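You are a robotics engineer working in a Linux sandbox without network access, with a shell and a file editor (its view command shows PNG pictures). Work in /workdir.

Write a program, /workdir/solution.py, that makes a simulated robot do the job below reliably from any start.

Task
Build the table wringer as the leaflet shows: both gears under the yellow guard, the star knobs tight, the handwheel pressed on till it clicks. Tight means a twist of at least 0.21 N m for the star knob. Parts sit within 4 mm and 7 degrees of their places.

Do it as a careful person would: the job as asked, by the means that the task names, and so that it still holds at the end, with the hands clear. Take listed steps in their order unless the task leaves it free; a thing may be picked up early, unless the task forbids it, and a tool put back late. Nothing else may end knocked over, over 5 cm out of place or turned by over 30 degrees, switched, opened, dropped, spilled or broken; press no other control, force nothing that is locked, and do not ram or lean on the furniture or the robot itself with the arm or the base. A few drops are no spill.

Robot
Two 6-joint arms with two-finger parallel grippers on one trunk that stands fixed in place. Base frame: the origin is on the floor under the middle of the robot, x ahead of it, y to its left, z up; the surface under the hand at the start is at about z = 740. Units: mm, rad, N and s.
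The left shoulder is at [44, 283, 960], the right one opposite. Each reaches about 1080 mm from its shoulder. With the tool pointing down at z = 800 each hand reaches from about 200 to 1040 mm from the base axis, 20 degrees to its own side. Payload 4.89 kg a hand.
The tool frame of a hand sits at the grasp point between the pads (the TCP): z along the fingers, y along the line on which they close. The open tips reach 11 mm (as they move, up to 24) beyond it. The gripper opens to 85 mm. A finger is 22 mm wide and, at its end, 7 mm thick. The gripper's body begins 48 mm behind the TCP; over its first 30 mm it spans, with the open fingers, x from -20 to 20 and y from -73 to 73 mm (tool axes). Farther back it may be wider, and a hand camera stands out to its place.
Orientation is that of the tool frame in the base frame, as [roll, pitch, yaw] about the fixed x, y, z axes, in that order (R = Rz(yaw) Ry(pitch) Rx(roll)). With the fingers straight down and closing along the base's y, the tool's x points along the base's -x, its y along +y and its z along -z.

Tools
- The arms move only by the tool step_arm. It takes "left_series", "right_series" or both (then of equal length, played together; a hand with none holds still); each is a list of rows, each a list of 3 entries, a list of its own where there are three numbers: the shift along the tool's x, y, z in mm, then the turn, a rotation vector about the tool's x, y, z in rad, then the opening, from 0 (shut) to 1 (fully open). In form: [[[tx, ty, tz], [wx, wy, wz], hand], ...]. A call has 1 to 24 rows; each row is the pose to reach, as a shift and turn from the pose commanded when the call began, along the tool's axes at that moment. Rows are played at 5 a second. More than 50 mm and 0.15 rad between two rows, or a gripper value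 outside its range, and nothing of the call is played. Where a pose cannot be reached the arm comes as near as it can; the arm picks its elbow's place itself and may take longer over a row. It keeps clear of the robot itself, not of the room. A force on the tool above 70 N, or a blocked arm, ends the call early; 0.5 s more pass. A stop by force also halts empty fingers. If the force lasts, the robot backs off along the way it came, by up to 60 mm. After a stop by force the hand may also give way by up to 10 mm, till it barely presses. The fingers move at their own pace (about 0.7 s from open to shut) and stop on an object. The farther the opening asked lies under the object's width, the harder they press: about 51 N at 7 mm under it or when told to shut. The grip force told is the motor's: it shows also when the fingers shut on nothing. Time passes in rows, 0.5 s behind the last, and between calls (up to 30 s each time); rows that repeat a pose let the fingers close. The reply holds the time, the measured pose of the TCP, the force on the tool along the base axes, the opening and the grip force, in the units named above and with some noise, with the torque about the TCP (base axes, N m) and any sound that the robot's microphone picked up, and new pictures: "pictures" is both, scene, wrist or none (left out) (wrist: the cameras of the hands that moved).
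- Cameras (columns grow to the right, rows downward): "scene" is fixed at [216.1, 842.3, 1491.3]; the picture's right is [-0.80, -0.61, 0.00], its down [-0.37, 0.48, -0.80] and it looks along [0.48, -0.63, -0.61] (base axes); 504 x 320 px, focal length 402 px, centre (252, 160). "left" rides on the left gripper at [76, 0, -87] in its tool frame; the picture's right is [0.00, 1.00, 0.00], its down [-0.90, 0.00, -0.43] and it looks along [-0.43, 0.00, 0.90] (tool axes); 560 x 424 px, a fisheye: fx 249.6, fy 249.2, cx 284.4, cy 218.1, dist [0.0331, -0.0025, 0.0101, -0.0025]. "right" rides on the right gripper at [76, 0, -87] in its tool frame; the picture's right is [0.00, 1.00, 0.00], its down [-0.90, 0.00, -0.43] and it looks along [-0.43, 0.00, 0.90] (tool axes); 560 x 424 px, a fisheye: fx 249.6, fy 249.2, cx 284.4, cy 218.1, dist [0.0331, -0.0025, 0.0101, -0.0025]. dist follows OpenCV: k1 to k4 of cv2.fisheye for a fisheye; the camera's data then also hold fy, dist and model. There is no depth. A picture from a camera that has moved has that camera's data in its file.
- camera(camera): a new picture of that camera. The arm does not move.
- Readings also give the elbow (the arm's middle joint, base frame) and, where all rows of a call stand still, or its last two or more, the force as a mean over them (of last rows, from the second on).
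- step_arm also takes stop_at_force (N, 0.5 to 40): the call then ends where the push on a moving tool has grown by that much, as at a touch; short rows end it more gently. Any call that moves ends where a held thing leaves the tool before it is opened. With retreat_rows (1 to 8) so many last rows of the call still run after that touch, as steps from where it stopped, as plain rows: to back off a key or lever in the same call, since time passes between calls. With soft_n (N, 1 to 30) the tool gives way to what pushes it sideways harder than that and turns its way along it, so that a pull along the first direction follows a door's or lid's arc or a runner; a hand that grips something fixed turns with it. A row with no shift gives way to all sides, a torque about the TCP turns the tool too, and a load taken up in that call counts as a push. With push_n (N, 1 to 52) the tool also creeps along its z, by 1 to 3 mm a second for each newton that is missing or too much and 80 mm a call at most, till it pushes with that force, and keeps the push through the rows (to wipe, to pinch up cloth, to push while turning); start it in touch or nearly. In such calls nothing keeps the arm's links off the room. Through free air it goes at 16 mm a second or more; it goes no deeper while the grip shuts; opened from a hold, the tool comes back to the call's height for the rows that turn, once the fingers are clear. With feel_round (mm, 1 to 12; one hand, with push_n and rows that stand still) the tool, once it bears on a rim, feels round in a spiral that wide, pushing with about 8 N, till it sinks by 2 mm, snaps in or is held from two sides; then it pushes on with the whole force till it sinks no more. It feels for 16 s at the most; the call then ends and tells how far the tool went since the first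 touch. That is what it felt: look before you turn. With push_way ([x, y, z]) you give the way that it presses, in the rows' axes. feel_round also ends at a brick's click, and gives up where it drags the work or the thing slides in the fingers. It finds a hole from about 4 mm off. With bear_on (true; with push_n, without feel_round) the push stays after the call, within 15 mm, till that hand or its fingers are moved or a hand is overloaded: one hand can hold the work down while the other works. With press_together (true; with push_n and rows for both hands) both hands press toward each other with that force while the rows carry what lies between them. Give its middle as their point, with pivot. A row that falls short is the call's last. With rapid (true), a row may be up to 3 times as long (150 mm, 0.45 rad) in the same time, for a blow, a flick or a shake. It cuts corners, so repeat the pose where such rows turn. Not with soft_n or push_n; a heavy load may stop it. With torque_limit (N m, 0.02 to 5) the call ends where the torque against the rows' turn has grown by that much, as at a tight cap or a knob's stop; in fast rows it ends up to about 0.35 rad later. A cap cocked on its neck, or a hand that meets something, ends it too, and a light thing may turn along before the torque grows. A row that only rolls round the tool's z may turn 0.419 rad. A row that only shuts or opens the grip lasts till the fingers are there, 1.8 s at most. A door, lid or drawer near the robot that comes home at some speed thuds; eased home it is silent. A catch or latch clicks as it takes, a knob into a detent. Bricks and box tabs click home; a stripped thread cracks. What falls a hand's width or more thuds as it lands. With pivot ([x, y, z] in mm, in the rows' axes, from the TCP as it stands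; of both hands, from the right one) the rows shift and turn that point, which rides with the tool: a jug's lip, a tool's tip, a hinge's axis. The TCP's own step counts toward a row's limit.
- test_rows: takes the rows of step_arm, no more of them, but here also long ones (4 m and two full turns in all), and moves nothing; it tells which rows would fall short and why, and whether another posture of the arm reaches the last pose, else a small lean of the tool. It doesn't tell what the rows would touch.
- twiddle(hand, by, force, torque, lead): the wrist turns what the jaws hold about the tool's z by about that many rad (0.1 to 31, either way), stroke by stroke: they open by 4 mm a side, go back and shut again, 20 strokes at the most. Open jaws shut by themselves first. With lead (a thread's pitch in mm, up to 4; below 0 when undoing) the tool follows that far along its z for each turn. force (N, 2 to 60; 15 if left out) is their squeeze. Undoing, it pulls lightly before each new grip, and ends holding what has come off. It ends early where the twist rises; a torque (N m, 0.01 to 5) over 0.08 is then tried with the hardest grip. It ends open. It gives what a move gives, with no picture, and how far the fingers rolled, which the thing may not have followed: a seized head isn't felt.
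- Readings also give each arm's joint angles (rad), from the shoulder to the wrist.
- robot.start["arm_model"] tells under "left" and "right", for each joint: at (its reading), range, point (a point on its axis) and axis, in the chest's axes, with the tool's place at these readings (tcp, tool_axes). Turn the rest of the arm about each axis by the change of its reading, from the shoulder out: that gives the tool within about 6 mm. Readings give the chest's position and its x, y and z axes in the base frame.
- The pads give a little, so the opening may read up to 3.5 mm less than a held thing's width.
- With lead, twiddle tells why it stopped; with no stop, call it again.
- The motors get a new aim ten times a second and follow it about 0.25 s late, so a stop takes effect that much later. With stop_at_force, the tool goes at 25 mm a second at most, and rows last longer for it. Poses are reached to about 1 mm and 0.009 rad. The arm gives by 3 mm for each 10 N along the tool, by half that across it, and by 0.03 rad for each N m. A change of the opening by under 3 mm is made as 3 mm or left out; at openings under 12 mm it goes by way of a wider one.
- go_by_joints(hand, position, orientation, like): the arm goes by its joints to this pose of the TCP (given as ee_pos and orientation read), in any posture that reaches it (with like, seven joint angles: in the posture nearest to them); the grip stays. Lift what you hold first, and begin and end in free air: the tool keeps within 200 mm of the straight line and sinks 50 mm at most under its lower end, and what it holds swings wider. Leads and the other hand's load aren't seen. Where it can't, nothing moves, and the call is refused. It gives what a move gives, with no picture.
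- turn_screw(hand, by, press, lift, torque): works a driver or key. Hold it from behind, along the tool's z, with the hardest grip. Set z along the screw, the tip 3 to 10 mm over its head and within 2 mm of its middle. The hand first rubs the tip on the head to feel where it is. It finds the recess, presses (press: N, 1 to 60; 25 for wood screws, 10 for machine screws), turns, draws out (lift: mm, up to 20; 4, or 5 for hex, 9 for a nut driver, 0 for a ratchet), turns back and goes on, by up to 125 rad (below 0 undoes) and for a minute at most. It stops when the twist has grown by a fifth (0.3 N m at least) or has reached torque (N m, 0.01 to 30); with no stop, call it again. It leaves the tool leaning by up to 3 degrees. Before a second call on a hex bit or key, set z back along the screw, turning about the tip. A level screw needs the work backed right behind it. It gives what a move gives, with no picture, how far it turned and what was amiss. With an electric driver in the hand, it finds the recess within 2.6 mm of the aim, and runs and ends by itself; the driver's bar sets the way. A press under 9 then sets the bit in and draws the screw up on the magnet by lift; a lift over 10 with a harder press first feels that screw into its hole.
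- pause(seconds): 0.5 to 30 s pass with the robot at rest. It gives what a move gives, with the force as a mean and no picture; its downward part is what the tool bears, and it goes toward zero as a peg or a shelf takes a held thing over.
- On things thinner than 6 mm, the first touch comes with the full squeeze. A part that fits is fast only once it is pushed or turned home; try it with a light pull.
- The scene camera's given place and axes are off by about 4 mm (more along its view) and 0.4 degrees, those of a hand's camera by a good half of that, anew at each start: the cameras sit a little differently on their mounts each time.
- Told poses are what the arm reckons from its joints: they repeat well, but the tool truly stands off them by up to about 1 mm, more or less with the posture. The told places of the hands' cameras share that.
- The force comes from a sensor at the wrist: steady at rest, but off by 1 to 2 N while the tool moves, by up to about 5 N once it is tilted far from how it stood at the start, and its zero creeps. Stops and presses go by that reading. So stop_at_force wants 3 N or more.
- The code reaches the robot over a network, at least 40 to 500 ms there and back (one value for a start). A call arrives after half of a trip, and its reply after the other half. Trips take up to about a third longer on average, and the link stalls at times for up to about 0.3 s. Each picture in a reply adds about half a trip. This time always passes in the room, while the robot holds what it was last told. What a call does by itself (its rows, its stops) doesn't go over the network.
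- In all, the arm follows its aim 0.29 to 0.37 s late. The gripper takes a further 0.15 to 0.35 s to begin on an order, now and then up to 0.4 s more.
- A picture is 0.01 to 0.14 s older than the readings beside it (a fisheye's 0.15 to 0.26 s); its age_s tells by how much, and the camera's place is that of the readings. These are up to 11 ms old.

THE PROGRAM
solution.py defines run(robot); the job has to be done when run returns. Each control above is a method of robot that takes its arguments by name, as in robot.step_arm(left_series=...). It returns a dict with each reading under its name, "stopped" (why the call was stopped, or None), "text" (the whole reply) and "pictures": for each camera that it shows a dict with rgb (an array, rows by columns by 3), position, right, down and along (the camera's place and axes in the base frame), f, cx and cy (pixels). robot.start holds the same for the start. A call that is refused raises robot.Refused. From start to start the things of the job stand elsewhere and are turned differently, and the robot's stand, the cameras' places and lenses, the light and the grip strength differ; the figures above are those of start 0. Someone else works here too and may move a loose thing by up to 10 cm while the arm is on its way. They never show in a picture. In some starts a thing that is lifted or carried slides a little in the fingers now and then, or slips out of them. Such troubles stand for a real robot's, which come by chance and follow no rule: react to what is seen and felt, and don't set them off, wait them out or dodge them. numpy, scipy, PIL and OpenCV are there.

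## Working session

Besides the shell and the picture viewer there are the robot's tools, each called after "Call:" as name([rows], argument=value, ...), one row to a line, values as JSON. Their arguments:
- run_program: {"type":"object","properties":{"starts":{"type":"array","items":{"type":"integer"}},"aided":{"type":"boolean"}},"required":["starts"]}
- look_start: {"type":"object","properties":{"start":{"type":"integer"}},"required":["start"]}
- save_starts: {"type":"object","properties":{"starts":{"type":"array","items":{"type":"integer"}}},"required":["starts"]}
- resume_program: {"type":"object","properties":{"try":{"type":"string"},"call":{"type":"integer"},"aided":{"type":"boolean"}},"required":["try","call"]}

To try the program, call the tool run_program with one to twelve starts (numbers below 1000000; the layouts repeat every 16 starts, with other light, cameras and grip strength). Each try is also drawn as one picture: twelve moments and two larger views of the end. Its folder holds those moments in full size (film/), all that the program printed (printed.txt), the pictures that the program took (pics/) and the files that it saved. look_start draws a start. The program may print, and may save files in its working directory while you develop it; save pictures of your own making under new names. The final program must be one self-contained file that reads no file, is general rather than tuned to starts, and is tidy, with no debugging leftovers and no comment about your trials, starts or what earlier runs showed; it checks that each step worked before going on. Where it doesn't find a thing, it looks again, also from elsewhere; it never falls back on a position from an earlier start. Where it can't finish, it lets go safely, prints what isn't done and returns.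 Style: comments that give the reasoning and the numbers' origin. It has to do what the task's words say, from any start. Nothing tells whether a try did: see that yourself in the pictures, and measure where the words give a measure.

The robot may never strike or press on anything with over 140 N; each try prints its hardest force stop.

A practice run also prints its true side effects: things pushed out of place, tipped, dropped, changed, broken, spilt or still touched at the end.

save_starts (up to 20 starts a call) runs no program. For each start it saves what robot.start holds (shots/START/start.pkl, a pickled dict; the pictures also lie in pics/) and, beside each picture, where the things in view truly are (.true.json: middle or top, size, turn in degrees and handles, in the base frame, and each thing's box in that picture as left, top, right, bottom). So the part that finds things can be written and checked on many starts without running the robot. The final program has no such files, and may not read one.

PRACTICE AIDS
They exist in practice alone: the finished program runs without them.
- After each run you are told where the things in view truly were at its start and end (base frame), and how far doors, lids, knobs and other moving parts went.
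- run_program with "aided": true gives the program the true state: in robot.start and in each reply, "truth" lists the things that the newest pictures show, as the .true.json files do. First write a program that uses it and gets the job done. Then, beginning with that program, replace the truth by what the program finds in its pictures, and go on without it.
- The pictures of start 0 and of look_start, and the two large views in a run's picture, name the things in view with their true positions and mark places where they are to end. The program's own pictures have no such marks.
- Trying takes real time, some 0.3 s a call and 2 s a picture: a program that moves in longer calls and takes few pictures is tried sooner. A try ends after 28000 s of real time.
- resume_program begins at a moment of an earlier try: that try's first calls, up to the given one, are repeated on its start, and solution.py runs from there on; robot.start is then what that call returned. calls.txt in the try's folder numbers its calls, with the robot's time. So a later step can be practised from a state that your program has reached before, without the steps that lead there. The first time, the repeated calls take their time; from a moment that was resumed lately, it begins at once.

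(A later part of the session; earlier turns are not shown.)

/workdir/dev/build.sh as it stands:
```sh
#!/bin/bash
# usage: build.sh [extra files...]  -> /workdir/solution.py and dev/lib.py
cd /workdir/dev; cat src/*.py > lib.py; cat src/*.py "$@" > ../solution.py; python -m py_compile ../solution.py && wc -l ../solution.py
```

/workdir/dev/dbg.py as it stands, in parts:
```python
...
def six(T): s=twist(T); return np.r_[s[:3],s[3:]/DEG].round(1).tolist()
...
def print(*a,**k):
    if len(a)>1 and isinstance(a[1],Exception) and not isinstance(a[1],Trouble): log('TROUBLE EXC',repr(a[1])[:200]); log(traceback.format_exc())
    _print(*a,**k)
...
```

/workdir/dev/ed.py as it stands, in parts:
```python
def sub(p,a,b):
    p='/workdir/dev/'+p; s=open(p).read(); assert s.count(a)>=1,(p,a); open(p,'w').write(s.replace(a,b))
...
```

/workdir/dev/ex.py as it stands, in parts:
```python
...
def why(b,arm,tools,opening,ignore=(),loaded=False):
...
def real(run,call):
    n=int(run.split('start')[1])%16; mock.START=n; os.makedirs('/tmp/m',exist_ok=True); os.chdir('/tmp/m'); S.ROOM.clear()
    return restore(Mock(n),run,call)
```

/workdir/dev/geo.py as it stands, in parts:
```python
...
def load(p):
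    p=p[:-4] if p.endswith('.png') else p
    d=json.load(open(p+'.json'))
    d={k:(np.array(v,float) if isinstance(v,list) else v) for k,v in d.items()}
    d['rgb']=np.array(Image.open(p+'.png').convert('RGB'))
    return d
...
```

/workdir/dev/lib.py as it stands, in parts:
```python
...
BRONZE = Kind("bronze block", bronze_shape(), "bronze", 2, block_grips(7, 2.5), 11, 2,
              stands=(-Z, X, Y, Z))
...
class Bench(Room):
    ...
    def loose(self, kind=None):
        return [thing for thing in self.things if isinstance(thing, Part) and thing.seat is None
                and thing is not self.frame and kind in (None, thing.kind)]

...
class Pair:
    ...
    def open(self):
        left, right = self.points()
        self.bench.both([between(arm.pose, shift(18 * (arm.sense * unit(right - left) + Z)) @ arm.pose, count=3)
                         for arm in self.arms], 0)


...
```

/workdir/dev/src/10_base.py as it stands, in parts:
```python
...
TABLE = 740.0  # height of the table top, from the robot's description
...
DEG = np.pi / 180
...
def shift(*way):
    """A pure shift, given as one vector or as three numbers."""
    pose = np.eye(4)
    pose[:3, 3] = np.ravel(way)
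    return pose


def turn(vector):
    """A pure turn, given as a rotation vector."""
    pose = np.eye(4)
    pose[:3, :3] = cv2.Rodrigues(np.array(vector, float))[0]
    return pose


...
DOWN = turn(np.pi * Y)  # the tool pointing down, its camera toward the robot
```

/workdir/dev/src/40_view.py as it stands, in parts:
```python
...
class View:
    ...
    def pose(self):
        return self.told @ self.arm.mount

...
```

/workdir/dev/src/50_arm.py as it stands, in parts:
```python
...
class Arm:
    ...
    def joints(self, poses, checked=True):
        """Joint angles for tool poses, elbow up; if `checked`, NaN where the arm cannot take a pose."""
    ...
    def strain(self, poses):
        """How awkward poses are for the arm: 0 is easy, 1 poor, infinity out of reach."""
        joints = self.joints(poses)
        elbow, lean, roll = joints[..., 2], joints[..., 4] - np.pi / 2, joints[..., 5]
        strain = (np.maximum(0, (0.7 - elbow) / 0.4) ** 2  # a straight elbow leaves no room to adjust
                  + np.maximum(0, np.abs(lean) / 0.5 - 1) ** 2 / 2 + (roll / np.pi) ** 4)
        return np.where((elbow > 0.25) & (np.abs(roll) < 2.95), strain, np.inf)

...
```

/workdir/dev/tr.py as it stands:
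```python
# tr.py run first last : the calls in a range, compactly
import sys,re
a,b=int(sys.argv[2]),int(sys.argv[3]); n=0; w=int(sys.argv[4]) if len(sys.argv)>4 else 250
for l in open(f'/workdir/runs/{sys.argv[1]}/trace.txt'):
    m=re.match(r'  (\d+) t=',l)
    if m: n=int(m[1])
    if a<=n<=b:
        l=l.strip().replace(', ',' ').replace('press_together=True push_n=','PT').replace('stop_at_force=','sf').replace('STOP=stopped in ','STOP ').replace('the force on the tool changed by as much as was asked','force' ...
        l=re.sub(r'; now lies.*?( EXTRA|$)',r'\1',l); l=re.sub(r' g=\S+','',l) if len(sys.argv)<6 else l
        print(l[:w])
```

```bash
cd /workdir/dev/src; sed -n 331,620p 85_build.py; cat ../dbg.py ../x4.py ../x1.py
```

```text
            self.let_go(arm)
            self.place_frame(self.frame.pose)

    def tighten(self, arm, axis):
        """Screws a knob down by strokes round its stud; unlike the wrist's roll, they allow a leaning hand."""
        first = aim = arm.pose
        turned, running = 0.0, []

        def tool(angle):
            sunk = min(THREAD, turned * PITCH / (2 * np.pi))
            return shift(-sunk * Z) @ about(axis, turn(-angle * Z)) @ first

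        def torque():
            return arm.moment[2] + np.cross((arm.pose[:3, 3] - axis) / 1000, arm.force)[2]

        def stroke(opening, angles):
            """Gripping, the hand is held off its aim; so the rows count from that, unless it was stopped."""
            nonlocal aim
            arm.asked, poses = opening, [tool(angle) for angle in angles]
            aim = poses[-1] if arm.play(poses, origin=aim, rapid=True) else arm.pose

        def swing_back():
            angle = yaw_of(first @ inv(aim))
            stroke(KNOB_WIDTH + 10, np.linspace(angle, 0, 7))

        for _ in range(32):  # 18 strokes bring it down
            stroke(KNOB_WIDTH - 2, [*np.linspace(0, STROKE, 7), STROKE])  # so light a grip slips before harm is done
            turned += STROKE
            running.append(torque())
            swing_back()
            if running[-1] > np.median(running) + 0.13 or len(running) > 21:
                stroke(KNOB_WIDTH + 10, [0] * 3)
                zero = torque()
                stroke(0, [0])
                for angle in np.arange(1, 17) * 0.025:
                    stroke(0, [angle] * 3)
                    if torque() - zero >= TWIST:
                        return
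                swing_back()
        raise Trouble("the star knob does not get tight")

    # ---- the feed boards

    def pinch_for(self, arm, spots, seat, far):
        """For poses of a board, the best way for an arm to pinch it there and at its seat, and the cost."""
        def cost(pose, hold, height):
            tools = np.vstack([way_through(height * Z), way_through(20 * (arm.sense * pose[:3, 0] + Z))]) @ pose @ hold
            if effort(arm, tools) == np.inf:
                return np.inf
            return effort(arm, tools) + nearness(self.gaps(arm, arm.joints(tools), 0, self.loose(BOARD), alone=True))

        holds, prices = pinches(arm.sense, far)
        prices += [cost(seat, hold, (OVER_KNOBS if far else OVER_PINS) - LEG_TOP) for hold in holds]
        costs = np.array([[price + cost(spot, hold, 60) if price < np.inf else price
                           for hold, price in zip(holds, prices)] for spot in spots])
        return holds[costs.argmin(1)], costs.min(1)

    def lay_on_rest(self, seat, far):
        """Brings a board to the rollers' rest, now empty, where both hands get at its ends."""
        rest = square(self.rest.pose)
        for board in self.loose(BOARD):  # an earlier try may have left one there
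            x, y, z = carry(inv(rest), board.pose[:3, 3])
            if (abs(x) < 30 and abs(y) < 45 and abs(z - 13.5) < 3 and board.pose[2, 2] > 0.998
                    and all(self.pinch_for(arm, [square(board.pose)], seat, far)[1] < np.inf for arm in self.arms)):
                return board
        # A board lies firmly on two neighbouring ribs of each rail; these pairs are 32.5 mm apart.
        spots = np.array([rest @ shift(0, (a + b) / 2, 13.5) @ turn(np.arctan2(b - a, 138) * Z) @ shift(along * X)
                          for a, b in itertools.product((-32.5, 0, 32.5), repeat=2) for along in (-22, 0, 22)])
        prices = (norm(spots[:, :3, 3] - rest[:3, 3]) / 100
                  + sum(self.pinch_for(arm, spots, seat, far)[1] for arm in self.arms))
        move = self.fetch(BOARD, (spots[:, None] @ BOARD.copies).reshape(-1, 4, 4), np.repeat(prices, 2), UP)
        self.set_down(move.arm, move.goal)
        return move.part

    def fit_board(self, far):
        seat = square(self.frame.pose) @ shift(0, LEG_Y if far else -LEG_Y, LEG_TOP)
        if self.fell_into_place(BOARD, inv(self.frame.pose) @ seat @ BOARD.copies):
            return
        board = self.lay_on_rest(seat, far)
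        board.pose = square(board.pose)
        board.hints = [board.pose, seat]
        holds = [self.pinch_for(arm, [board.pose], seat, far)[0][0] for arm in self.arms]
        seat, height = inv(self.frame.pose) @ seat, OVER_KNOBS if far else OVER_PINS
        for arm, hold in sorted(zip(self.arms, holds), key=lambda pair: pair[0].pose[2, 3]):
            arm.asked = 0
            self.travel(arm, board.pose @ shift(arm.sense * 20, 0, 20) @ hold)
        board.pose, found = fit(board.shape, board.pose, [arm.look() for arm in self.arms],
                                [3, 3, 1, 0.002, 0.002, 0.03], (8, 6, 4, 3, 2, 1.5), self.besides(board))
        if found < LIKELY:
            raise Trouble("the feed board is not where it was put")
        pair = Pair(self, board, holds)
        try:
            pair.close()
            pair.carry(self.frame.pose @ seat @ shift(0, 2 if far else -2, 32), height)
            pair.thread(seat)
        except Trouble:
            pair.put_back(height)
            raise
        finally:
            pair.open()
        self.check_seat(board, seat, [arm.look() for arm in self.arms])
        for arm in self.arms:
            self.park(arm)

    # ---- the handwheel

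    def hang_wheel(self):
        """Slides the wheel onto its shaft; turned by 50 degrees or so, the hand clears the post."""
        out = self.frame.pose[:3, 0]
        if self.fell_into_place(WHEEL, WHEEL_SEATS):
            return
        move = self.fetch(WHEEL, self.frame.pose @ WHEEL_SEATS, 0, way_through(45 * out))
        place = inv(self.frame.pose) @ move.goal
        move.part.hints.append(move.goal)
        for arm in self.arms:
            arm.clicks = 0
        self.enter(move.arm, place, 28 * out, 17 * out, slack=4)
        self.let_go(move.arm)
        self.check_seat(move.part, place, [move.arm.look()])

    def touch(self, arm, point, end):
        """Brings an arm's shut fingertips, along the frame's x, against a point at one end of it."""
        out = end * self.frame.pose[:3, 0]
        tools = shift(12 * out) @ self.frame.pose @ poke(point, end)
        _, tool = self.access(arm, None, Grip(np.eye(4)), tools, 0, way_through(30 * out))
        if tool is None:
            raise Trouble("the hands cannot get at both ends of the frame")
        arm.asked = 0
        self.travel(arm, shift(30 * out) @ tool)
        arm.line(tool)
        if arm.line(shift(-18 * out) @ tool, 4, stop_at_force=5):
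            arm.line(shift(30 * out) @ tool)
            raise Trouble("the fingertips did not meet the wringer")

    def press_wheel(self):
        """One hand backs the frame, which would slide at about 40 N; the other presses on the hub."""
        out = self.frame.pose[:3, 0]
        backing, pressing = self.arms if out[1] < 0 else self.arms[::-1]
        if any(arm.clicks for arm in self.arms):
            return
        self.park(backing)
        self.touch(pressing, carry(WHEEL_SEAT, 6.7 * X), 1)
        try:
            self.touch(backing, (-157.5, 0, 32), -1)
            for force in (16, 23, 30, 37, 44, 51):
                pressing.push(-out, force)
                if pressing.clicks:
                    return
            raise Trouble("the handwheel does not click")
        finally:
            for arm, end in (pressing, 1), (backing, -1):
                arm.line(shift(40 * end * out) @ arm.pose)

    # ---- all of it

    def attempt(self, job):
        """Does one step.  After a mishap it frees the hands, looks over the table and tries again."""
        self.tried.clear()
        for number in range(6):
            try:
                if number:
                    self.free_hands()
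                    if self.area:
                        self.recheck()
                job()
                return True
            except Exception as trouble:  # a refused call too; whatever it was, the hands are freed next
                print("Trouble:", trouble)
        return False

    def jobs(self):
        return ([("finding the parts", self.survey), ("placing the frame", self.bring_frame)]
                + [(step.kind.name, functools.partial(self.insert, step)) for step in STEPS]
                + [(step.kind.name, functools.partial(self.fit_knob, step)) for step in KNOB_STEPS]
                + [("far feed board", functools.partial(self.fit_board, True)),
                   ("near feed board", functools.partial(self.fit_board, False)),
                   ("handwheel", self.hang_wheel), ("pressing the handwheel on", self.press_wheel)])


class Pair:
    """Both hands, with a board between their shut fingertips."""

    def __init__(self, bench, board, holds):
        self.bench, self.arms, self.board = bench, bench.arms, board
        self.start, self.holds = board.pose, holds
        self.in_hands = [inv(hold) for hold in holds]
        self.holes = [arm.sense * LEG_X * X for arm in self.arms]

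    def points(self):
        """Where the board's two holes are, each by the reckoning of the arm next to it."""
        return np.array([carry(arm.pose @ in_hand, hole)
                         for arm, in_hand, hole in zip(self.arms, self.in_hands, self.holes)])

    def pressing(self):
        left, right = self.points()
        return norm(right - left) > 2 * LEG_X - 10 and all(
            arm.sense * arm.force @ unit(right - left) > 3 for arm in self.arms)

    def press(self, ways):
        self.bench.both(ways, 0, press_together=True, push_n=18)

    def close(self):
        self.bench.both([between(arm.pose, self.start @ shift(arm.sense * 6 * X) @ hold, count=3)
                         for arm, hold in zip(self.arms, self.holds)], 0)
        for _ in range(2):  # a call closes the hands by some 7 mm each
            self.press([[arm.pose] * 2 for arm in self.arms])
        if not self.pressing():
            raise Trouble("the hands did not meet the feed board")
        excess = norm(np.subtract(*self.points())) - 2 * LEG_X  # of the fingertips' model over the truth
        self.in_hands = [in_hand @ shift(-arm.sense * excess / 2 * X) for arm, in_hand in zip(self.arms, self.in_hands)]

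    def move(self, targets, step=12.0):
        """Takes the two holes to two points, with the hands moving as one body."""
        now = self.points()
        start = shift(now.mean(0))
        end = shift(targets.mean(0)) @ turn(np.cross(unit(now[1] - now[0]), unit(targets[1] - targets[0])))
        count = len(between(start, end, step, 0.04))
        way = np.array([start @ untwist(twist(inv(start) @ end) * share)  # eased, or one hand runs ahead
                        for share in np.sin(np.arange(1, count + 1) / count * np.pi / 2) ** 2])
        self.press([np.vstack([way, [end]]) @ inv(start) @ arm.pose for arm in self.arms])
        self.board.pose = self.arms[0].pose @ self.in_hands[0]
        if not self.pressing():
            raise Trouble("the feed board fell from between the hands")

    def carry(self, goal, height):
        """Up to a height over the table, across, and down to a pose."""
        targets = carry(goal, np.array(self.holes))
        for points in self.points(), targets:
            self.move(np.c_[points[:, :2], [TABLE + height] * 2])
            self.sight()
        self.move(targets)

    def sight(self):
        """Measures, for each hand, how the board lies before it; gives the pictures."""
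        views, others = [arm.look() for arm in self.arms], self.bench.besides(self.board)
        for i, (arm, view) in enumerate(zip(self.arms, views)):
            guess = arm.pose @ self.in_hands[i]
            pose, found = fit(self.board.shape, guess, [view], [1.5, 1.5, 1.5, 0.05, 0.02, 0.02],
                              (6, 4, 3, 2, 1.5), others, axes=guess @ shift(arm.sense * 90, 0, 4))
            if found >= PRESENT:
                self.in_hands[i], self.board.pose = inv(arm.pose) @ pose, pose
        return views

    def thread(self, seat):
        """Lowers the board over the pins of its two legs."""
        for nudge in (0, 0), (0, 1.5), (0, -1.5), (1.5, 0), (-1.5, 0):
            pins = []
            for view, hole in zip(self.sight(), self.holes):
                self.bench.sight_frame([view])
                pins.append(carry(self.bench.frame.pose @ seat, hole + [*nudge, 0]))
            pins = np.array(pins)
            self.move(pins + 16 * Z)
            self.move(pins + 14 * Z)  # the pins stand 11 mm high
            before = [arm.force[2] for arm in self.arms]
            self.move(pins + 7 * Z, 3)
            if all(arm.force[2] - zero < 4 for arm, zero in zip(self.arms, before)):
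                self.move(pins - Z, 3)
                return
            self.move(pins + 32 * Z)
        raise Trouble("the feed board does not go over its pins")

    def put_back(self, height):
        if self.pressing():
            self.carry(self.start, height)
        self.board.pose = self.start

    def open(self):
        left, right = self.points()
        self.bench.both([between(arm.pose, shift(18 * (arm.sense * unit(right - left) + Z)) @ arm.pose, count=3)
                         for arm in self.arms], 0)


def run(robot):
    builder = Builder(robot)
    jobs = builder.jobs()
    while jobs and builder.attempt(jobs[0][1]):
        print("Done:", jobs.pop(0)[0])
    builder.attempt(builder.free_hands)
    if jobs:
        print("Not done:", ", ".join(name for name, _ in jobs))

# ======================= development hooks (not part of the final program)
import pickle,sys,time,traceback
NAMES={'black pressure block':BLACK,'drip pan':PAN,'star knob':KNOB,'red spring':SPRING,'yellow gear guard':GUARD,'blue roller':BLUE,'bronze bearing block':BRONZE,'top bar':BAR,'feed board':BOARD,'cream roller':CREAM,'wringer frame':FRAME}
KINDS={k.name:k for k in list(NAMES.values())+[WHEEL]}
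np.set_printoptions(precision=2,suppress=True,linewidth=200)
def from_truth(t):
    k=NAMES[t['name']]; yaw=t['yaw']*DEG-(np.pi/2 if 'roller' in t['name'] else 0)
    P=on_table(*t['centre'][:2],yaw,k.rest); return Part(k,P@shift(-k.shape.middle*[1,1,0]))
def six(T): s=twist(T); return np.r_[s[:3],s[3:]/DEG].round(1).tolist()
ROOM=[]; TR=[None]
def log(*a):
    if TR[0] is None: TR[0]=open('trace.txt','w')
    print(*a,file=TR[0],flush=True)
class Logged:
    def __init__(s,r): s.r=r; s.start=r.start; s.n=0; s.t=0; s.Refused=r.Refused; s.truth=r.start.get('truth')
    def __getattr__(s,k):
        f=getattr(s.r,k)
        def g(**a):
            s.n+=1; o=f(**a); s.t=o.get('t',s.t); s.truth=o.get('truth',s.truth)
            if k=='camera': return o
            sides=[x for x in('left','right') if x+'_series' in a or a.get('hand')==x]
            opt=' '.join(f'{x[0]}{len(v)}' if 'series' in x else f'{x}={v}' for x,v in a.items() if x!='push_way')
            fr=sys._getframe(1); names=[]
            while fr and len(names)<2:
                if fr.f_code.co_name not in('play_together','play','line','both','press','w'): names.append(fr.f_code.co_name)
                fr=fr.f_back
            extra={x:v for x,v in o.items() if not x.startswith(('left_','right_','left joint','right joint','chest','pictures','truth','text','stopped','taken')) and x!='t'}
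            log(f"  {s.n} t={s.t} {'<'.join(names)} {opt} "+' '.join(f"p={o[x+'_ee_pos']} f={o[x+'_contact_force']} o={o[x+'_opening']} g={o[x+'_gripper_force']}"+(f" m={o[x+'_moment']}" if {'tighten','thread_roller','slide_in'}&set(names) else '') for x in sides)+(f" STOP={str(o.get('stopped'))[:150]}" if o.get('stopped') else '')+(f' EXTRA={extra}' if extra else ''))
            return o
        return g
VIEWLOG=[]
_look=Arm.look
def look(arm):
    v=_look(arm); v.call=arm.robot.n
    VIEWLOG.append(dict(call=v.call,truth=arm.robot.truth,side=arm.side,tool=v.tool,opening=v.opening,mount=arm.mount,load=arm.load.kind.name if arm.load else None,in_hand=arm.in_hand,lost=[bool(t.hints) for t in ROOM[0].things if isinstance(t,Part)] if ROOM else [],things=[(t.kind.name,t.pose) for t in ROOM[0].things if isinstance(t,Part)] if ROOM else []))
    pickle.dump(VIEWLOG,open('views.pkl','wb')); return v
Arm.look=look
_fit=fit
def fit(shape,pose,views,*a,**k):
    P,f=_fit(shape,pose,views,*a,**k); who=sys._getframe(1).f_code.co_name
    if who not in('<genexpr>','<listcomp>','best_fit','free_fit','sits') and ROOM:
        log(f" FIT {who} {[x.name for x in KINDS.values() if x.shape is shape][0]} {[v.call for v in views]} {f:.2f} d={six(inv(pose)@P)}")
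    return P,f
def wrap(cls,name,after):
    f=getattr(cls,name)
    def w(s,*a,**k):
        r=f(s,*a,**k); after(s,r,*a); return r
    setattr(cls,name,w)
def _move(s,m,*a):
    with np.errstate(all='ignore'): T=m.goal@inv(m.part.pose@turn(m.grip.skew*Z))@m.part.pose@m.tool; log(f" MOVE {m.part.kind.name} {m.arm.side} cost {m.cost:.1f} from {six(m.part.pose)} to {six(m.goal)} leans {np.degrees(np.arccos(-(m.part.pose@m.tool)[2,2])):.0f} {np.degrees(np.arccos(-T[2,2])):.0f} skew {m.grip.skew/DEG:.0f}")
_grasp=Hands.grasp
def grasp(s,m,*a): _move(s,m); return _grasp(s,m,*a)
Hands.grasp=grasp
_push=Hands.push
def push(s,m): log(f" PUSH {m.part.kind.name} {m.arm.side} cost {m.cost:.2f} from {m.part.middle.round()} by {(m.goal-m.part.pose)[:3,3].round()} lean {np.degrees(np.arccos(-(m.part.pose@m.tool)[2,2])):.0f}"); return _push(s,m)
Hands.push=push
_print=print
def print(*a,**k):
    if len(a)>1 and isinstance(a[1],Exception) and not isinstance(a[1],Trouble): log('TROUBLE EXC',repr(a[1])[:200]); log(traceback.format_exc())
    _print(*a,**k)
wrap(Bench,'find',lambda s,r,k,v:log(f' FOUND {k.name} {six(r)} views {len(v)}'))
wrap(Builder,'station',lambda s,r,*a:log(f' STATION {six(s.frame.pose)} -> {six(r[0])} clear {[p.kind.name for p in r[1]]}'))
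wrap(Builder,'slide_in',lambda s,r,arm,place,*a:log(f' SLIDE {arm.load.kind.name} {r} {six(inv(s.frame.pose@place)@arm.load.pose)}'))
def _seat(s,r,part,*a):
    for t in s.robot.truth or []:
        if NAMES.get(t['name'],WHEEL if t['name']=='red handwheel' else None) is part.kind and norm(t['centre']-part.middle)<60: log(f" TRUTH {t['name']} {carry(inv(s.frame.pose),np.array(t['centre']))-carry(part.seat,part.shape.middle)} tilt {t['tilt']}")
wrap(Builder,'check_seat',_seat)
def truth_of(s,part):
    T=[t for t in s.robot.truth or [] if NAMES.get(t['name'],WHEEL if t['name']=='red handwheel' else None) is part.kind]
    return T
def _sought(s,r,part,*a):
    r=part.pose
    m=carry(r,part.shape.middle); T=sorted(truth_of(s,part),key=lambda t:norm(t['centre']-m))[:1]
    log(f" SOUGHT {part.kind.name} mid {m.round(1)} up {r[2,:3].round(2)} tilt {np.degrees(np.arccos(np.clip(r[2,2],-1,1))):.0f} | "+' '.join(f"err {(m-t['centre']).round(1)} tilt {t['tilt']}" for t in T))
wrap(Bench,'seek',_sought)
_ff=free_fit
def free_fit(kind,g,v,k):
    t0=time.process_time(); r=_ff(kind,g,v,k); log(f" FREEFIT {kind.name} {len(g)} guesses {[x.call for x in v]} {r[1]:.2f} at {carry(r[0],kind.shape.middle).round()} up {r[0][2,:3].round(2)} {time.process_time()-t0:.0f}s"); return r
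wrap(Builder,'sits',lambda s,r,p,v:log(f' SITS {p.kind.name} {r}'))
_sl=Bench.sight_load
def sight_load(s,arm,v):
    P=arm.load.pose; _sl(s,arm,v); d=six(inv(P)@arm.load.pose)
    if max(map(abs,d))>2.5: log(' LOAD moved',d)
Bench.sight_load=sight_load
class _P(pickle.Pickler):
    def persistent_id(s,o):
        if isinstance(o,type) and globals().get(o.__name__) is o: return 'c'+o.__name__
        if isinstance(o,Kind): return 'k'+o.name
        if isinstance(o,Logged): return 'robot'
        for k in KINDS.values():
            if o is k.shape: return 's'+k.name
def checkpoint(room):
    room.tried.clear()
    with open(f'state{room.robot.n}.pkl','wb') as f: _P(f).dump(room)
def restore(robot,run,n,now=None):
    robot=Logged(robot); robot.n=now or n
    class U(pickle.Unpickler):
        def persistent_load(s,i): return robot if i=='robot' else globals()[i[1:]] if i[0]=='c' else KINDS[i[1:]] if i[0]=='k' else KINDS[i[1:]].shape
    room=U(open(f'/workdir/runs/{run}/state{n}.pkl','rb')).load(); ROOM.append(room); room.tried=collections.Counter()
    if now:
        for a in room.arms: a.read(robot.start); a.asked=a.opening
    for t in room.things:
        if isinstance(t,Part):
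            t.colour=t.kind.colour
            if not hasattr(t,'laid_out'): t.laid_out=t.taken_from
    return room
_init=Trouble.__init__
def _tinit(s,*a): _init(s,*a); log('TROUBLE',*a)
Trouble.__init__=_tinit
RESUME=None; LAST=99
def run(robot):
    if RESUME: b=restore(robot,*RESUME)
    else: b=Builder(Logged(robot)); b.done=0; ROOM.append(b)
    jobs=b.jobs(); t0=time.process_time()
    while b.done<min(LAST,len(jobs)):
        log('JOB',b.done,jobs[b.done][0],'call',b.robot.n,'t',b.robot.t,'cpu',round(time.process_time()-t0)); checkpoint(b)
        if not b.attempt(jobs[b.done][1]): print('Not done:',jobs[b.done][0],'call',b.robot.n); break
        b.done+=1
    b.attempt(b.free_hands); print('jobs done',b.done,'of',len(jobs))

# slip test: let a carried part fall somewhere on its way
CHANCE=0.45; DROPPED=set(); RNG=[]
_travel=Room.travel
def travel(s,arm,goal):
    if not RNG: RNG.append(np.random.default_rng(int(abs(arm.pose[0,3]*1000))+arm.robot.n))
    if arm.load and sys._getframe(1).f_code.co_name in('bring_over','set_down') and s.done not in DROPPED:
        way=s.route(arm,goal)
        if way is not None and len(way)>3:
            DROPPED.add(s.done)
            if RNG[0].random()<(CHANCE+.25 if arm.load.kind.long or arm.load.kind is WHEEL else CHANCE):
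                arm.play(way[:RNG[0].integers(1,len(way))])
                part=arm.load; log(' DROP',part.kind.name,'at',part.middle.round()); arm.load=None; w=arm.asked; arm.grip(arm.opening+4); arm.grip(w); arm.load=part
                raise Trouble('dropped on purpose')
    _travel(s,arm,goal)
Room.travel=travel
RESUME=('035_start63',57,67); LAST=4
```

```bash
cd /workdir; sed -n 250,266p runs/039_start64/trace.txt | cut -c1-160; cd dev; cat sm.sh sd.sh ed.py; cat ex.py | head -40; ./sd.sh 039 | grep -v EXC | cut -c1-170 | awk '/start66/,/start67/' | head -50
```

```text
                              ~~~^^^^^^^^^^^^
  File "solution.py", line 1253, in free_fit
    pose = open_side(pose, views, known)
  File "solution.py", line 1202, in open_side
    return max(pose, pose @ PAN.twins[1], key=vote)
  File "solution.py", line 1200, in vote
    return seen * (fit(PAN_FLOOR, pose, views, [0.5] * 3 + [0.005] * 3, (3, 2), screens)[1] - 0.3)
                   ~~~^^^^^^^^^^^^^^^^^^^^^^^^^^^^^^^^^^^^^^^^^^^^^^^^^^^^^^^^^^^^^^^^^^
  File "solution.py", line 2628, in fit
    log(f" FIT {who} {[x.name for x in KINDS.values() if x.shape is shape][0]} {[v.call for v in views]} {f:.2f} d={six(inv(pose)@P)}")
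                      ~~~~~~~~~~~~~~~~~~~~~~~~~~~~~~~~~~~~~~~~~~~~~~~~~~~~^^^
IndexError: list index out of range

  224 t=579.1 travel<travel r20 p=[656.1, -424.6, 1050.1] f=[-0.3, -0.5, -0.1] o=84.8 g=0.0
  225 t=580.9 travel<travel r4 p=[520.2, -500.1, 1039.6] f=[0.2, -0.5, -0.3] o=84.8 g=0.0
  226 t=584.5 travel<travel l8 p=[829.4, 481.4, 1029.4] f=[0.3, 0.1, -0.1] o=85.1 g=0.0
  228 t=588.7 travel<travel l9 p=[792.4, 169.3, 1030.1] f=[0.2, 0.2, 0.1] o=85.1 g=0.1
#!/bin/bash
# short summary of runs: sm.sh 030
for r in /workdir/runs/$1*; do echo == $(basename $r); python - $r <<'PY'
import sys,re
out=[];last=0
for l in open(sys.argv[1]+'/trace.txt'):
    m=re.match(r'  (\d+) t=',l)
    if m: last=int(m[1])
    if l.startswith('JOB'): m=re.match(r'JOB (\d+) (.*) call (\d+) t (\S+)',l); out.append(f'\n J{m[1]} {m[2][:6]} c{m[3]}' if out and out[-1].startswith(' !') else f' J{m[1]} {m[2][:6]} c{m[3]}')
    elif l.startswith('TROUBLE'): out.append(f' !{last} '+l[8:70].strip())
    elif l.startswith(' TRUTH'):
        v=[float(x) for x in re.search(r'\[(.*)\]',l)[1].split()]; t=int(l.split()[-1])
        d=sum(x*x for x in v)**.5
        if d>2.8 or 4<t<85: out.append(f' <{l[7:].strip()}>')
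    elif l.startswith(' SLIDE') and 'False' in l: out.append(' (noslide)')
print(''.join(out))
PY
done
#!/bin/bash
for r in /workdir/runs/$1*; do echo == $(basename $r); grep -E "^JOB|DROP|FREEFIT|SOUGHT|RESULT|TROUBLE|MOVE|PUSH|LOAD|no move" $r/trace.txt | sed -E 's/ MOVE .* (left|right) cost (\S+) from .* to \[([^,]*), ([^,]*), ([^,]*),.*leans (.*) skew.*/  mv \1 \2 ->\3,\4,\5 \6/; s/(FREEFIT|SOUGHT) [a-z ]*( [0-9]| mid)/\1\2/; s/  +/ /g' | cut -c1-150; done
def sub(p,a,b):
    p='/workdir/dev/'+p; s=open(p).read(); assert s.count(a)>=1,(p,a); open(p,'w').write(s.replace(a,b))
def cut(p,a,b,new):
    p='/workdir/dev/'+p; s=open(p).read(); i=s.index(a); j=s.index(b,i); open(p,'w').write(s[:i]+new+s[j:])
BASE,SHAPES,HAND,VIEW,ARM,PARTS,SEARCH,ROOM,BENCH,HANDS,BUILD=['src/'+n+'.py' for n in '10_base 20_shapes 30_hand 40_view 50_arm 60_parts 65_search 70_room 75_bench 80_handling 85_build'.split()]
# helpers to look into the mock's last checkpoint of a layout
import mock,sys,os,glob
from mock import *
import re
def load(n,job=-1):
    mock.START=n; path=f'/tmp/m{n}/state%s.pkl'%re.findall(r'JOB .* call (\d+)',open(f'/tmp/m{n}/trace.txt').read())[job]
    os.makedirs('/tmp/m',exist_ok=True); os.chdir('/tmp/m'); S.ROOM.clear()
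    robot=Logged(Mock(n))
    class U(pickle.Unpickler):
        def persistent_load(s,i): return robot if i=='robot' else getattr(S,i[1:]) if i[0]=='c' else KINDS[i[1:]] if i[0]=='k' else KINDS[i[1:]].shape
    b=U(open(path,'rb')).load(); S.ROOM.append(b); return b
def nm(t): return getattr(getattr(t,'kind',None),'name','stand')
def why(b,arm,tools,opening,ignore=(),loaded=False):
    J=arm.joints(np.reshape(tools,(-1,4,4)))
    if np.isnan(J).any(): return 'unreachable'
    B=arm.balls(J,opening,loaded); H=hand_balls(round(opening)); out=[]
    for t in b.things+['table']:
        if t in ignore or t is arm.load: continue
        g=(B[...,2]-B[...,3]-TABLE+2) if t=='table' else t.gaps(B); g=g+3*(B[...,3]<6.5); i=np.unravel_index(g.argmin(),g.shape)
        out.append((float(round(g.min(),1)),t if t=='table' else nm(t),H[i[1]].round().tolist() if i[1]<len(H) else f'link{i[1]-len(H)}'))
    return sorted(out)[:2],'elbow %.2f'%J[:,2].min()
def plot(b,extra=()):
    im=np.full((700,1300,3),255,np.uint8); px=lambda p:np.c_[650-p[:,1],1200-p[:,0]].round().astype(np.int32)
    for t in sorted(b.things,key=lambda t:t.middle[2]):
        for p in t.shape.solids: cv2.polylines(im,[cv2.convexHull(px(carry(t.pose,p.corners)))],True,(0,0,0),1)
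        cv2.putText(im,nm(t)[:6],tuple(px(t.middle[None])[0].tolist()),0,.4,(255,0,0))
    for x in range(600,1200,100): cv2.putText(im,str(x),(0,1200-x),0,.4,(0,0,255))
    for y in range(-600,601,100): cv2.putText(im,str(y),(650-y,695),0,.4,(0,0,255))
    return im
def real(run,call):
    n=int(run.split('start')[1])%16; mock.START=n; os.makedirs('/tmp/m',exist_ok=True); os.chdir('/tmp/m'); S.ROOM.clear()
    return restore(Mock(n),run,call)
== 039_start66
JOB 0 finding the parts call 0 t 0 cpu 0
JOB 1 placing the frame call 45 t 98.8 cpu 26
JOB 2 bronze block call 57 t 135.7 cpu 32
 mv left 4.4 ->832.8,-62.5,842.0 30 30
TROUBLE the fingers missed the bronze block
 FREEFIT 24 guesses [78, 80] 0.80 at [1122. 188. 750.] up [-0. -0. 1.] 2s
 SOUGHT mid [1121.7 187.9 750. ] up [-0. -0. 1.] tilt 0 | err [-1.3 -1.1 -0. ] tilt 0
 mv left 5.5 ->644.6,247.0,740.0 20 20
 mv left 4.0 ->833.4,-63.5,796.0 50 50
JOB 3 bronze block call 107 t 242.7 cpu 50
TROUBLE no grip brings a bronze block to its place
 FREEFIT 25 guesses [120, 122] 0.81 at [1123. 188. 748.] up [ 0.01 -0.01 1. ] 3s
 SOUGHT mid [1123.1 188. 748.3] up [ 0.01 -0.01 1. ] tilt 1 | err [ 0.1 -1. -1.7] tilt 0
TROUBLE no grip brings a bronze block to its place
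 FREEFIT 25 guesses [135, 137] 0.81 at [1121. 187. 750.] up [-0. -0. 1.] 3s
 SOUGHT mid [1120.8 187.2 750. ] up [-0. -0. 1.] tilt 0 | err [-2.2 -1.8 -0. ] tilt 0
TROUBLE no grip brings a bronze block to its place
 FREEFIT 25 guesses [150, 152] 0.74 at [1121. 187. 750.] up [0. 0. 1.] 3s
 SOUGHT mid [1121.3 187.2 750. ] up [0. 0. 1.] tilt 0 | err [-1.7 -1.8 -0. ] tilt 0
TROUBLE no grip brings a bronze block to its place
 FREEFIT 25 guesses [165, 167] 0.81 at [1122. 188. 750.] up [ 0. -0. 1.] 3s
 SOUGHT mid [1121.8 187.5 750. ] up [ 0. -0. 1.] tilt 0 | err [-1.2 -1.5 -0. ] tilt 0
TROUBLE no grip brings a bronze block to its place
 FREEFIT 25 guesses [180, 182] 0.79 at [1122. 188. 750.] up [ 0. -0. 1.] 3s
 SOUGHT mid [1121.6 188. 750. ] up [ 0. -0. 1.] tilt 0 | err [-1.4 -1. -0. ] tilt 0
TROUBLE no grip brings a bronze block to its place
== 039_start67
```

```bash
cd /workdir/dev; cat > e.py <<'E'
from ed import *
sub('dbg.py',"'free_fit','sits')","'free_fit','sits','vote')")
E
python e.py; python tr.py 039_start66 57 70 220; ls /workdir/runs/039_start66 | head -30; cat /workdir/runs/039_start66/*.txt 2>/dev/null | grep -i -E "someone|moved|disturb" | grep -v LOAD | head; cat mc.py
```

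```text
58 t=140.4 travel<travel r14 p=[521.7 -500.6 1040.1] f=[0.0 -0.1 0.5] o=33.5
MOVE bronze block left cost 4.4 from [1040.5 161.0 740.0 0.0 0.0 59.2] to [832.8 -62.5 842.0 0.0 0.0 87.7] leans 30 30 skew 0
59 t=143.6 travel<travel l9 p=[1002.3 183.8 825.5] f=[0.1 0.4 -0.7] o=33.5
FIT grasp bronze block [60] 0.82 d=[2.6 -1.3 -0.0 -0.0 0.0 0.4]
61 t=145.1 grasp<grasp l3 p=[1020.6 175.8 790.0] f=[-0.1 0.2 -1.0] o=33.5
62 t=146.9 grasp<grasp l2 sf10 p=[1032.0 169.2 769.0] f=[0.1 -0.6 -1.0] o=33.5
63 t=148.2 grip<grasp l1 p=[1032.0 169.3 768.9] f=[-0.3 -0.5 -1.1] o=15.5
64 t=149.6 grip<grasp l1 p=[1032.0 169.3 768.8] f=[-0.4 -0.4 -0.9] o=34.7
65 t=151.1 grasp<grasp l4 p=[1004.5 185.0 825.5] f=[0.1 -0.2 -1.0] o=34.7
TROUBLE the fingers missed the bronze block
66 t=155.1 travel<travel l16 p=[520.7 501.7 1039.6] f=[0.7 0.1 -0.4] o=34.7
67 t=157.7 travel<travel l8 p=[830.0 480.1 1028.5] f=[0.3 0.2 0.3] o=85.2
69 t=160.4 travel<travel l9 p=[792.2 170.7 1030.9] f=[0.6 0.0 -0.1] o=85.2
calls.txt
film.png
printed.txt
solution.py
state0.pkl
state107.pkl
state45.pkl
state57.pkl
trace.txt
views.pkl
# Monte Carlo: a part has fallen somewhere along its way; is there a plan?   mc.py first last
import sys,time,re
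from ex import *
JOBS=[2,3,4,5,6,7,8,9,10,11,12,13,14,15,16,17]
def case(seed):
    rng=np.random.default_rng(seed); n=int(rng.integers(16)); job=int(rng.choice(JOBS))
    b=load(n,job); S.TR[0]=open(f'/tmp/mc_{seed}.txt','w')
    steps=STEPS+KNOB_STEPS
    kind=steps[job-2].kind if job<15 else BOARD if job<17 else WHEEL
    seat=b.frame.pose@(steps[job-2].seat if job<15 else WHEEL_SEAT if job==17 else np.eye(4))
    part=b.loose(kind)[rng.integers(len(b.loose(kind)))]; others=b.besides(part)
    for _ in range(300):
        u=np.clip(rng.uniform(-.3,1.15),0,1); xy=(1-u)*part.middle[:2]+u*seat[:2,3]+rng.normal(0,35,2)
        lie=kind.lies[rng.integers(len(kind.lies))]
        for floor in 0,14:
            P=on_table(*xy,rng.uniform(0,7),floor)@shift(-carry(lie,kind.shape.middle)*[1,1,0])@lie
            if floor and b.frame.gaps(np.array([[*xy,TABLE+14,0]]))[0]>1: continue
            if clearance(kind.shape,shift(.3*Z)@P,others)>0 and xy[0]>610 and all(t.gaps(np.array([[*carry(P,kind.shape.middle),0]]))[0]>0 for t in others): break
        else: continue
        break
    else: return None
    part.pose=P
    for t in b.loose(kind):          # the hard case: it is the last of its kind
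        if t is not part and job in(3,8,10,14,16): pass
        elif t is not part: t.kind_was=t.kind; t.seat=inv(b.frame.pose)@t.pose
    return n,job,b,part
if __name__=='__main__':
  for seed in (range(int(sys.argv[1]),int(sys.argv[2])) if len(sys.argv)==3 else map(int,sys.argv[2:])):
    c=case(seed)
    if not c: continue
    n,job,b,part=c; t0=time.process_time(); P=part.pose; res='ok'
    near=min((t.gaps(np.c_[carry(P,part.shape.points),np.zeros(len(part.shape.points))]).min(),nm(t)) for t in b.besides(part))
    loc=carry(inv(square(b.frame.pose)),part.middle).round()
    b.tried=collections.Counter()
    try: b.jobs()[job][1]()
    except Trouble as t: res='FAIL '+str(t)[:40]
    S.TR[0].flush(); moves=''.join(x[0] for x in re.findall('MOVE|PUSH',open(f'/tmp/mc_{seed}.txt').read()))
    print(seed,f'L{n} J{job}',part.kind.name,'at',part.kind and carry(P,part.shape.middle).round()[:2],'fr',loc,'up',P[2,:3].round(1),f'near {near[0]:.0f} {near[1]}',res,f'{moves} {time.process_time()-t0:.0f}s',flush=True)
```

```bash
cd /workdir; ls shots | tr '\n' ' '; ls shots/0 shots/0/pics; python - <<'E'
import json,glob
for n in range(16):
    T={}
    for f in glob.glob(f'shots/{n}/**/*.true.json',recursive=True):
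        d=json.load(open(f)); d=d if isinstance(d,list) else d.get('things',d)
        for t in d: T[(t['name'],tuple(t.get('centre',t.get('top',[]))))]=t
    if n==0: print({k[0] for k in T})
    for k,t in T.items():
        if 'leaf' in k[0] or 'card' in k[0]: print(n,{a:b for a,b in t.items() if a not in('box',)})
E
```

```text
0 1 10 11 12 13 14 15 2 3 4 5 6 7 8 9 shots/0:
pics
start.pkl

shots/0/pics:
000_left.json
000_left.png
000_left.true.json
000_right.json
000_right.png
000_right.true.json
000_scene.json
000_scene.png
000_scene.true.json
{'yellow gear guard', 'top bar', 'wringer frame', 'feed board', 'cream roller', 'bronze bearing block', 'star knob', 'drip pan', 'black pressure block', 'blue roller', 'red spring'}
```

View /workdir/runs/039_start66/film.png

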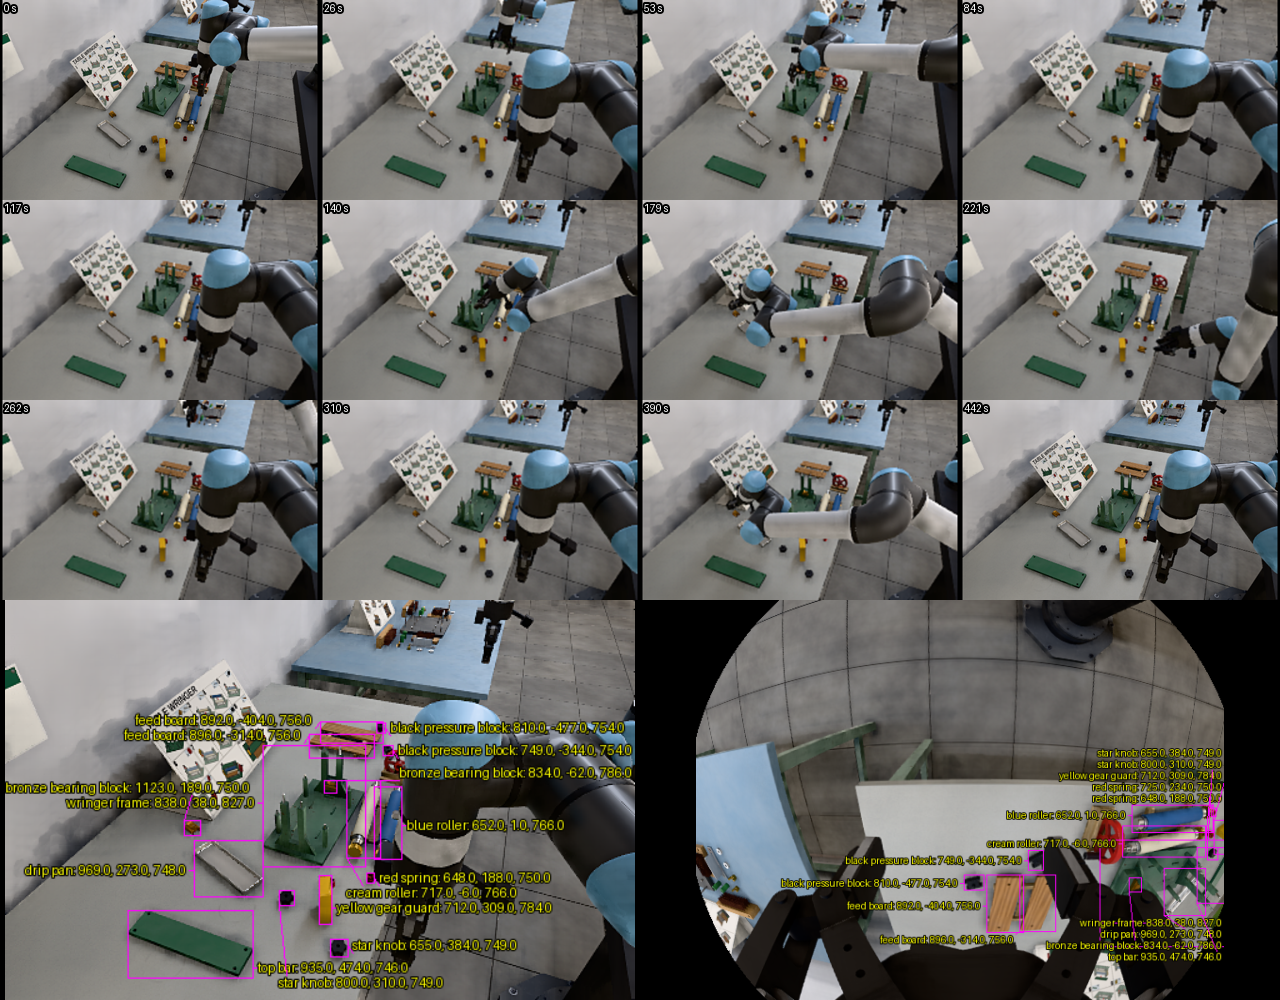

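```bash
cd /workdir/dev; ./build.sh dbg.py; cat mock.py | head -70; cat > t.py <<'E'
from ex import *
b=real('039_start66',107); p=b.loose(BRONZE)[0]; print(six(p.pose),b.area)
a=b.left; print(a.foot,a.upper,a.fore,a.wrist,a.hand,a.aside)
for lean in (0,20,30,40,50,60,70):
    r=[]
    for head in (-60,-45,-30,-15,0,15,30,45,60):
        xs=np.arange(900,1400,5)
        T=np.array([shift(x,189,TABLE+8)@turn(head*DEG*Z)@turn(-lean*DEG*Y)@turn(np.pi*Z)@DOWN@shift(-15*Z) for x in xs])
        J=a.joints(T); ok=J[:,2]>.25
        T2=T@turn(np.pi*Z); 
        r.append((int(xs[ok].max()) if ok.any() else 0,int(xs[a.strain(T)<np.inf].max(initial=0))))
    print(lean,r)
for g in BRONZE.holds:
    for c in BRONZE.copies:
        T=p.pose@turn(g.skew*Z)@c@g.pose
        if a.strain(T)<np.inf and T[2,2]<-.3: print(round(g.cost,1),g.width,round(g.skew/DEG),T[:3,2].round(2),a.strain(shift(40*Z)@T).round(1),why(b,a,T,g.opening,[p]))
E
python t.py 2>&1 | tail -50
```

```text
2705 ../solution.py
# kinematic stand-in for the robot with perfect sight: tests the planning only
import sys,pickle,os; sys.path.insert(0,'/workdir')
import solution as S, numpy as np
from solution import *
from scipy.spatial.transform import Rotation
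from lay import things
WH={}
class Mock:
    Refused=ZeroDivisionError
    def __init__(s,start): s.start=pickle.load(open(f'/workdir/shots/{start}/start.pkl','rb')); s.start['truth']=[]; s.t=0
    def step_arm(s,**k):
        o=dict(stopped=None,text='')
        for a in S.ROOM[0].arms:
            rows=k.get(a.side+'_series'); P=a.pose
            if rows:
                assert len(rows)<=24; last=a.pose; n=len(rows)
                for r in rows:
                    P=a.pose@untwist(np.r_[r[0],r[1]]); d=twist(inv(last)@P); last=P
                    m=3 if k.get("rapid") else 1; assert norm(d[:3])<=50*m and norm(d[3:])<=.15*m,d
                    if np.isnan(a.joints(P)).any(): log('UNREACHABLE',a.side,six(P))
                    elif 'press_together' in k or sys._getframe(3).f_code.co_name=='both':
                        g=S.ROOM[0].gaps(a,a.joints(P)[None],a.asked,S.ROOM[0].loose(BOARD)+[S.ROOM[0].frame]*(not S.ROOM[0].done>2),alone=True)[0]
                        if g<4: log('GAP',a.side,round(g,1),six(P))
            op=a.asked
            fr=sys._getframe(1); grasping=False
            while fr:
                if fr.f_code.co_name in('grasp','_grasp') and 'grip' in fr.f_locals: a.width=fr.f_locals['grip'].width; grasping=True
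                if fr.f_code.co_name=='drag_frame' and 'holds' in fr.f_locals: a.width=13
                if fr.f_code.co_name=='touch' and k.get('stop_at_force'): o['stopped']='touch'
                if fr.f_code.co_name=='press_wheel' and k.get('push_n',0)>25: o['heard']='snap'
                fr=fr.f_back
            if a.asked==0 and S.ROOM[0].done>=2 and not a.load and not grasping: a.width=0
            if op<getattr(a,"width",0): op=a.width
            o.update({a.side+'_ee_pos':P[:3,3].round(1).tolist(),a.side+'_orientation':Rotation.from_matrix(P[:3,:3]).as_euler('xyz').tolist(),a.side+'_contact_force':[0,0,0],a.side+'_moment':[0,0,0],a.side+'_opening':op,a.side+'_gripper_force':50})
        s.t+=.2*n+1; o['t']=round(s.t,1)
        return o
class V: call=0
Arm.look=lambda a:V()
S.fit=lambda shape,pose,*a,**k:(pose,.8)
Bench.sight_load=lambda *a:None; Bench.seek=lambda s,p,v:setattr(p,'hints',[])
Pair.pressing=lambda s:True
def tighten(s,arm,axis):
    for a in np.linspace(0,STROKE,7):
        if np.isnan(arm.joints(about(axis,turn(-a*Z))@arm.pose)).any(): log('UNREACHABLE stroke')
Builder.tighten=tighten; Builder.gauge_pan=lambda *a:None
def survey(s):
    s.things=[from_truth(t) for t in things(START) if t['name'] in NAMES]; s.frame=[t for t in s.things if t.kind is FRAME][0]
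    s.things.append(Part(WHEEL,pickle.load(open('/workdir/dev/wheels.pkl','rb'))[START]))
    s.rest=stand(ROLLER_REST,s.loose(BLUE)+s.loose(CREAM)); s.things+=[s.rest,stand(BOARD_REST,s.loose(BOARD)),stand(WHEEL_REST,s.loose(WHEEL))]
    p=np.vstack([t.balls[:,:2] for t in s.things]); s.area=p.min(0),np.minimum(p.max(0),[1060,np.inf])
Builder.survey=survey
def attempt(s,job):
    try: job(); return True
    except Trouble as t: print('   TROUBLE',t); return False
Builder.attempt=attempt
if __name__=='__main__':
    import time
    for START in map(int,sys.argv[1:]):
        os.makedirs(f'/tmp/m{START}',exist_ok=True); os.chdir(f'/tmp/m{START}'); S.ROOM.clear(); S.TR[0]=None; t0=time.time(); S.run(Mock(START))
        L=open('trace.txt').read().splitlines(); import re
        print(START,*[l for l in L if 'STATION' in l],f'{time.time()-t0:.0f}s t={S.ROOM[0].robot.t}')
        print('    ',' '.join(f"{m[1].replace('star ','').replace('feed ','')[:4]}:{m[2][0]}{m[3]}/{m[4]}"+(f"d{float(m[0].split('to [')[1].split(',')[2])-776:.0f}" if 'bronze' in m[1] else '') for m in (re.search(r'MOVE (.*) (left|right) cost (\S+) .* leans \d+ (\d+).*',l) for l in L) if m))
        for l in [l for l in L if l.startswith(('UNREACH','GAP'))][:4]: print('    ',l)
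        sys.stdout.flush()
[1121.7, 187.9, 740.0, -0.0, -0.0, 68.2] (array([ 629.58, -487.99]), array([1053.16,  494.09]))
[ 60.07 420.08 960.  ] 424.9640664057973 391.9219053829502 100.02495000000003 242.04355999999999 -134.0918
0 [(945, 945), (945, 945), (945, 945), (945, 0), (0, 0), (945, 945), (945, 945), (945, 945), (945, 945)]
20 [(1005, 1005), (1020, 1020), (1030, 1030), (1035, 0), (0, 0), (1020, 1020), (1010, 1010), (990, 990), (970, 970)]
30 [(1030, 1030), (1050, 1050), (1060, 1060), (1065, 0), (0, 0), (1050, 1050), (1030, 1030), (1005, 1005), (975, 975)]
40 [(1050, 1050), (1070, 1070), (1085, 1085), (1090, 0), (0, 0), (1070, 1070), (1045, 1045), (1015, 1015), (980, 980)]
50 [(1060, 1060), (1085, 1085), (1100, 1100), (0, 0), (0, 0), (1080, 1080), (1055, 1055), (1020, 1020), (975, 975)]
60 [(1060, 1060), (1085, 1085), (1100, 1100), (0, 0), (0, 0), (1080, 1080), (1050, 1050), (1010, 1010), (970, 970)]
70 [(1045, 1045), (1070, 1070), (1090, 1090), (0, 0), (0, 0), (1065, 0), (1030, 1030), (990, 990), (960, 960)]
1.8 24 0 [ 0.8  -0.32 -0.5 ] 0.4 ([(-19.4, 'drip pan', [80.0, -6.0, -101.0, 20.0]), (-12.6, 'table', [80.0, 6.0, -101.0, 20.0])], 'elbow 0.35')
1.8 24 0 [ 0.8  -0.32 -0.5 ] 0.4 ([(-19.4, 'drip pan', [80.0, -6.0, -101.0, 20.0]), (-12.6, 'table', [80.0, 6.0, -101.0, 20.0])], 'elbow 0.35')
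3.0 24 13 [ 0.8  -0.12 -0.59] 0.6 ([(1.3, 'drip pan', [80.0, 6.0, -101.0, 20.0]), (2.3, 'table', [80.0, 6.0, -101.0, 20.0])], 'elbow 0.31')
3.0 24 13 [ 0.8  -0.12 -0.59] 0.6 ([(1.3, 'drip pan', [80.0, 6.0, -101.0, 20.0]), (2.3, 'table', [80.0, 6.0, -101.0, 20.0])], 'elbow 0.31')
```

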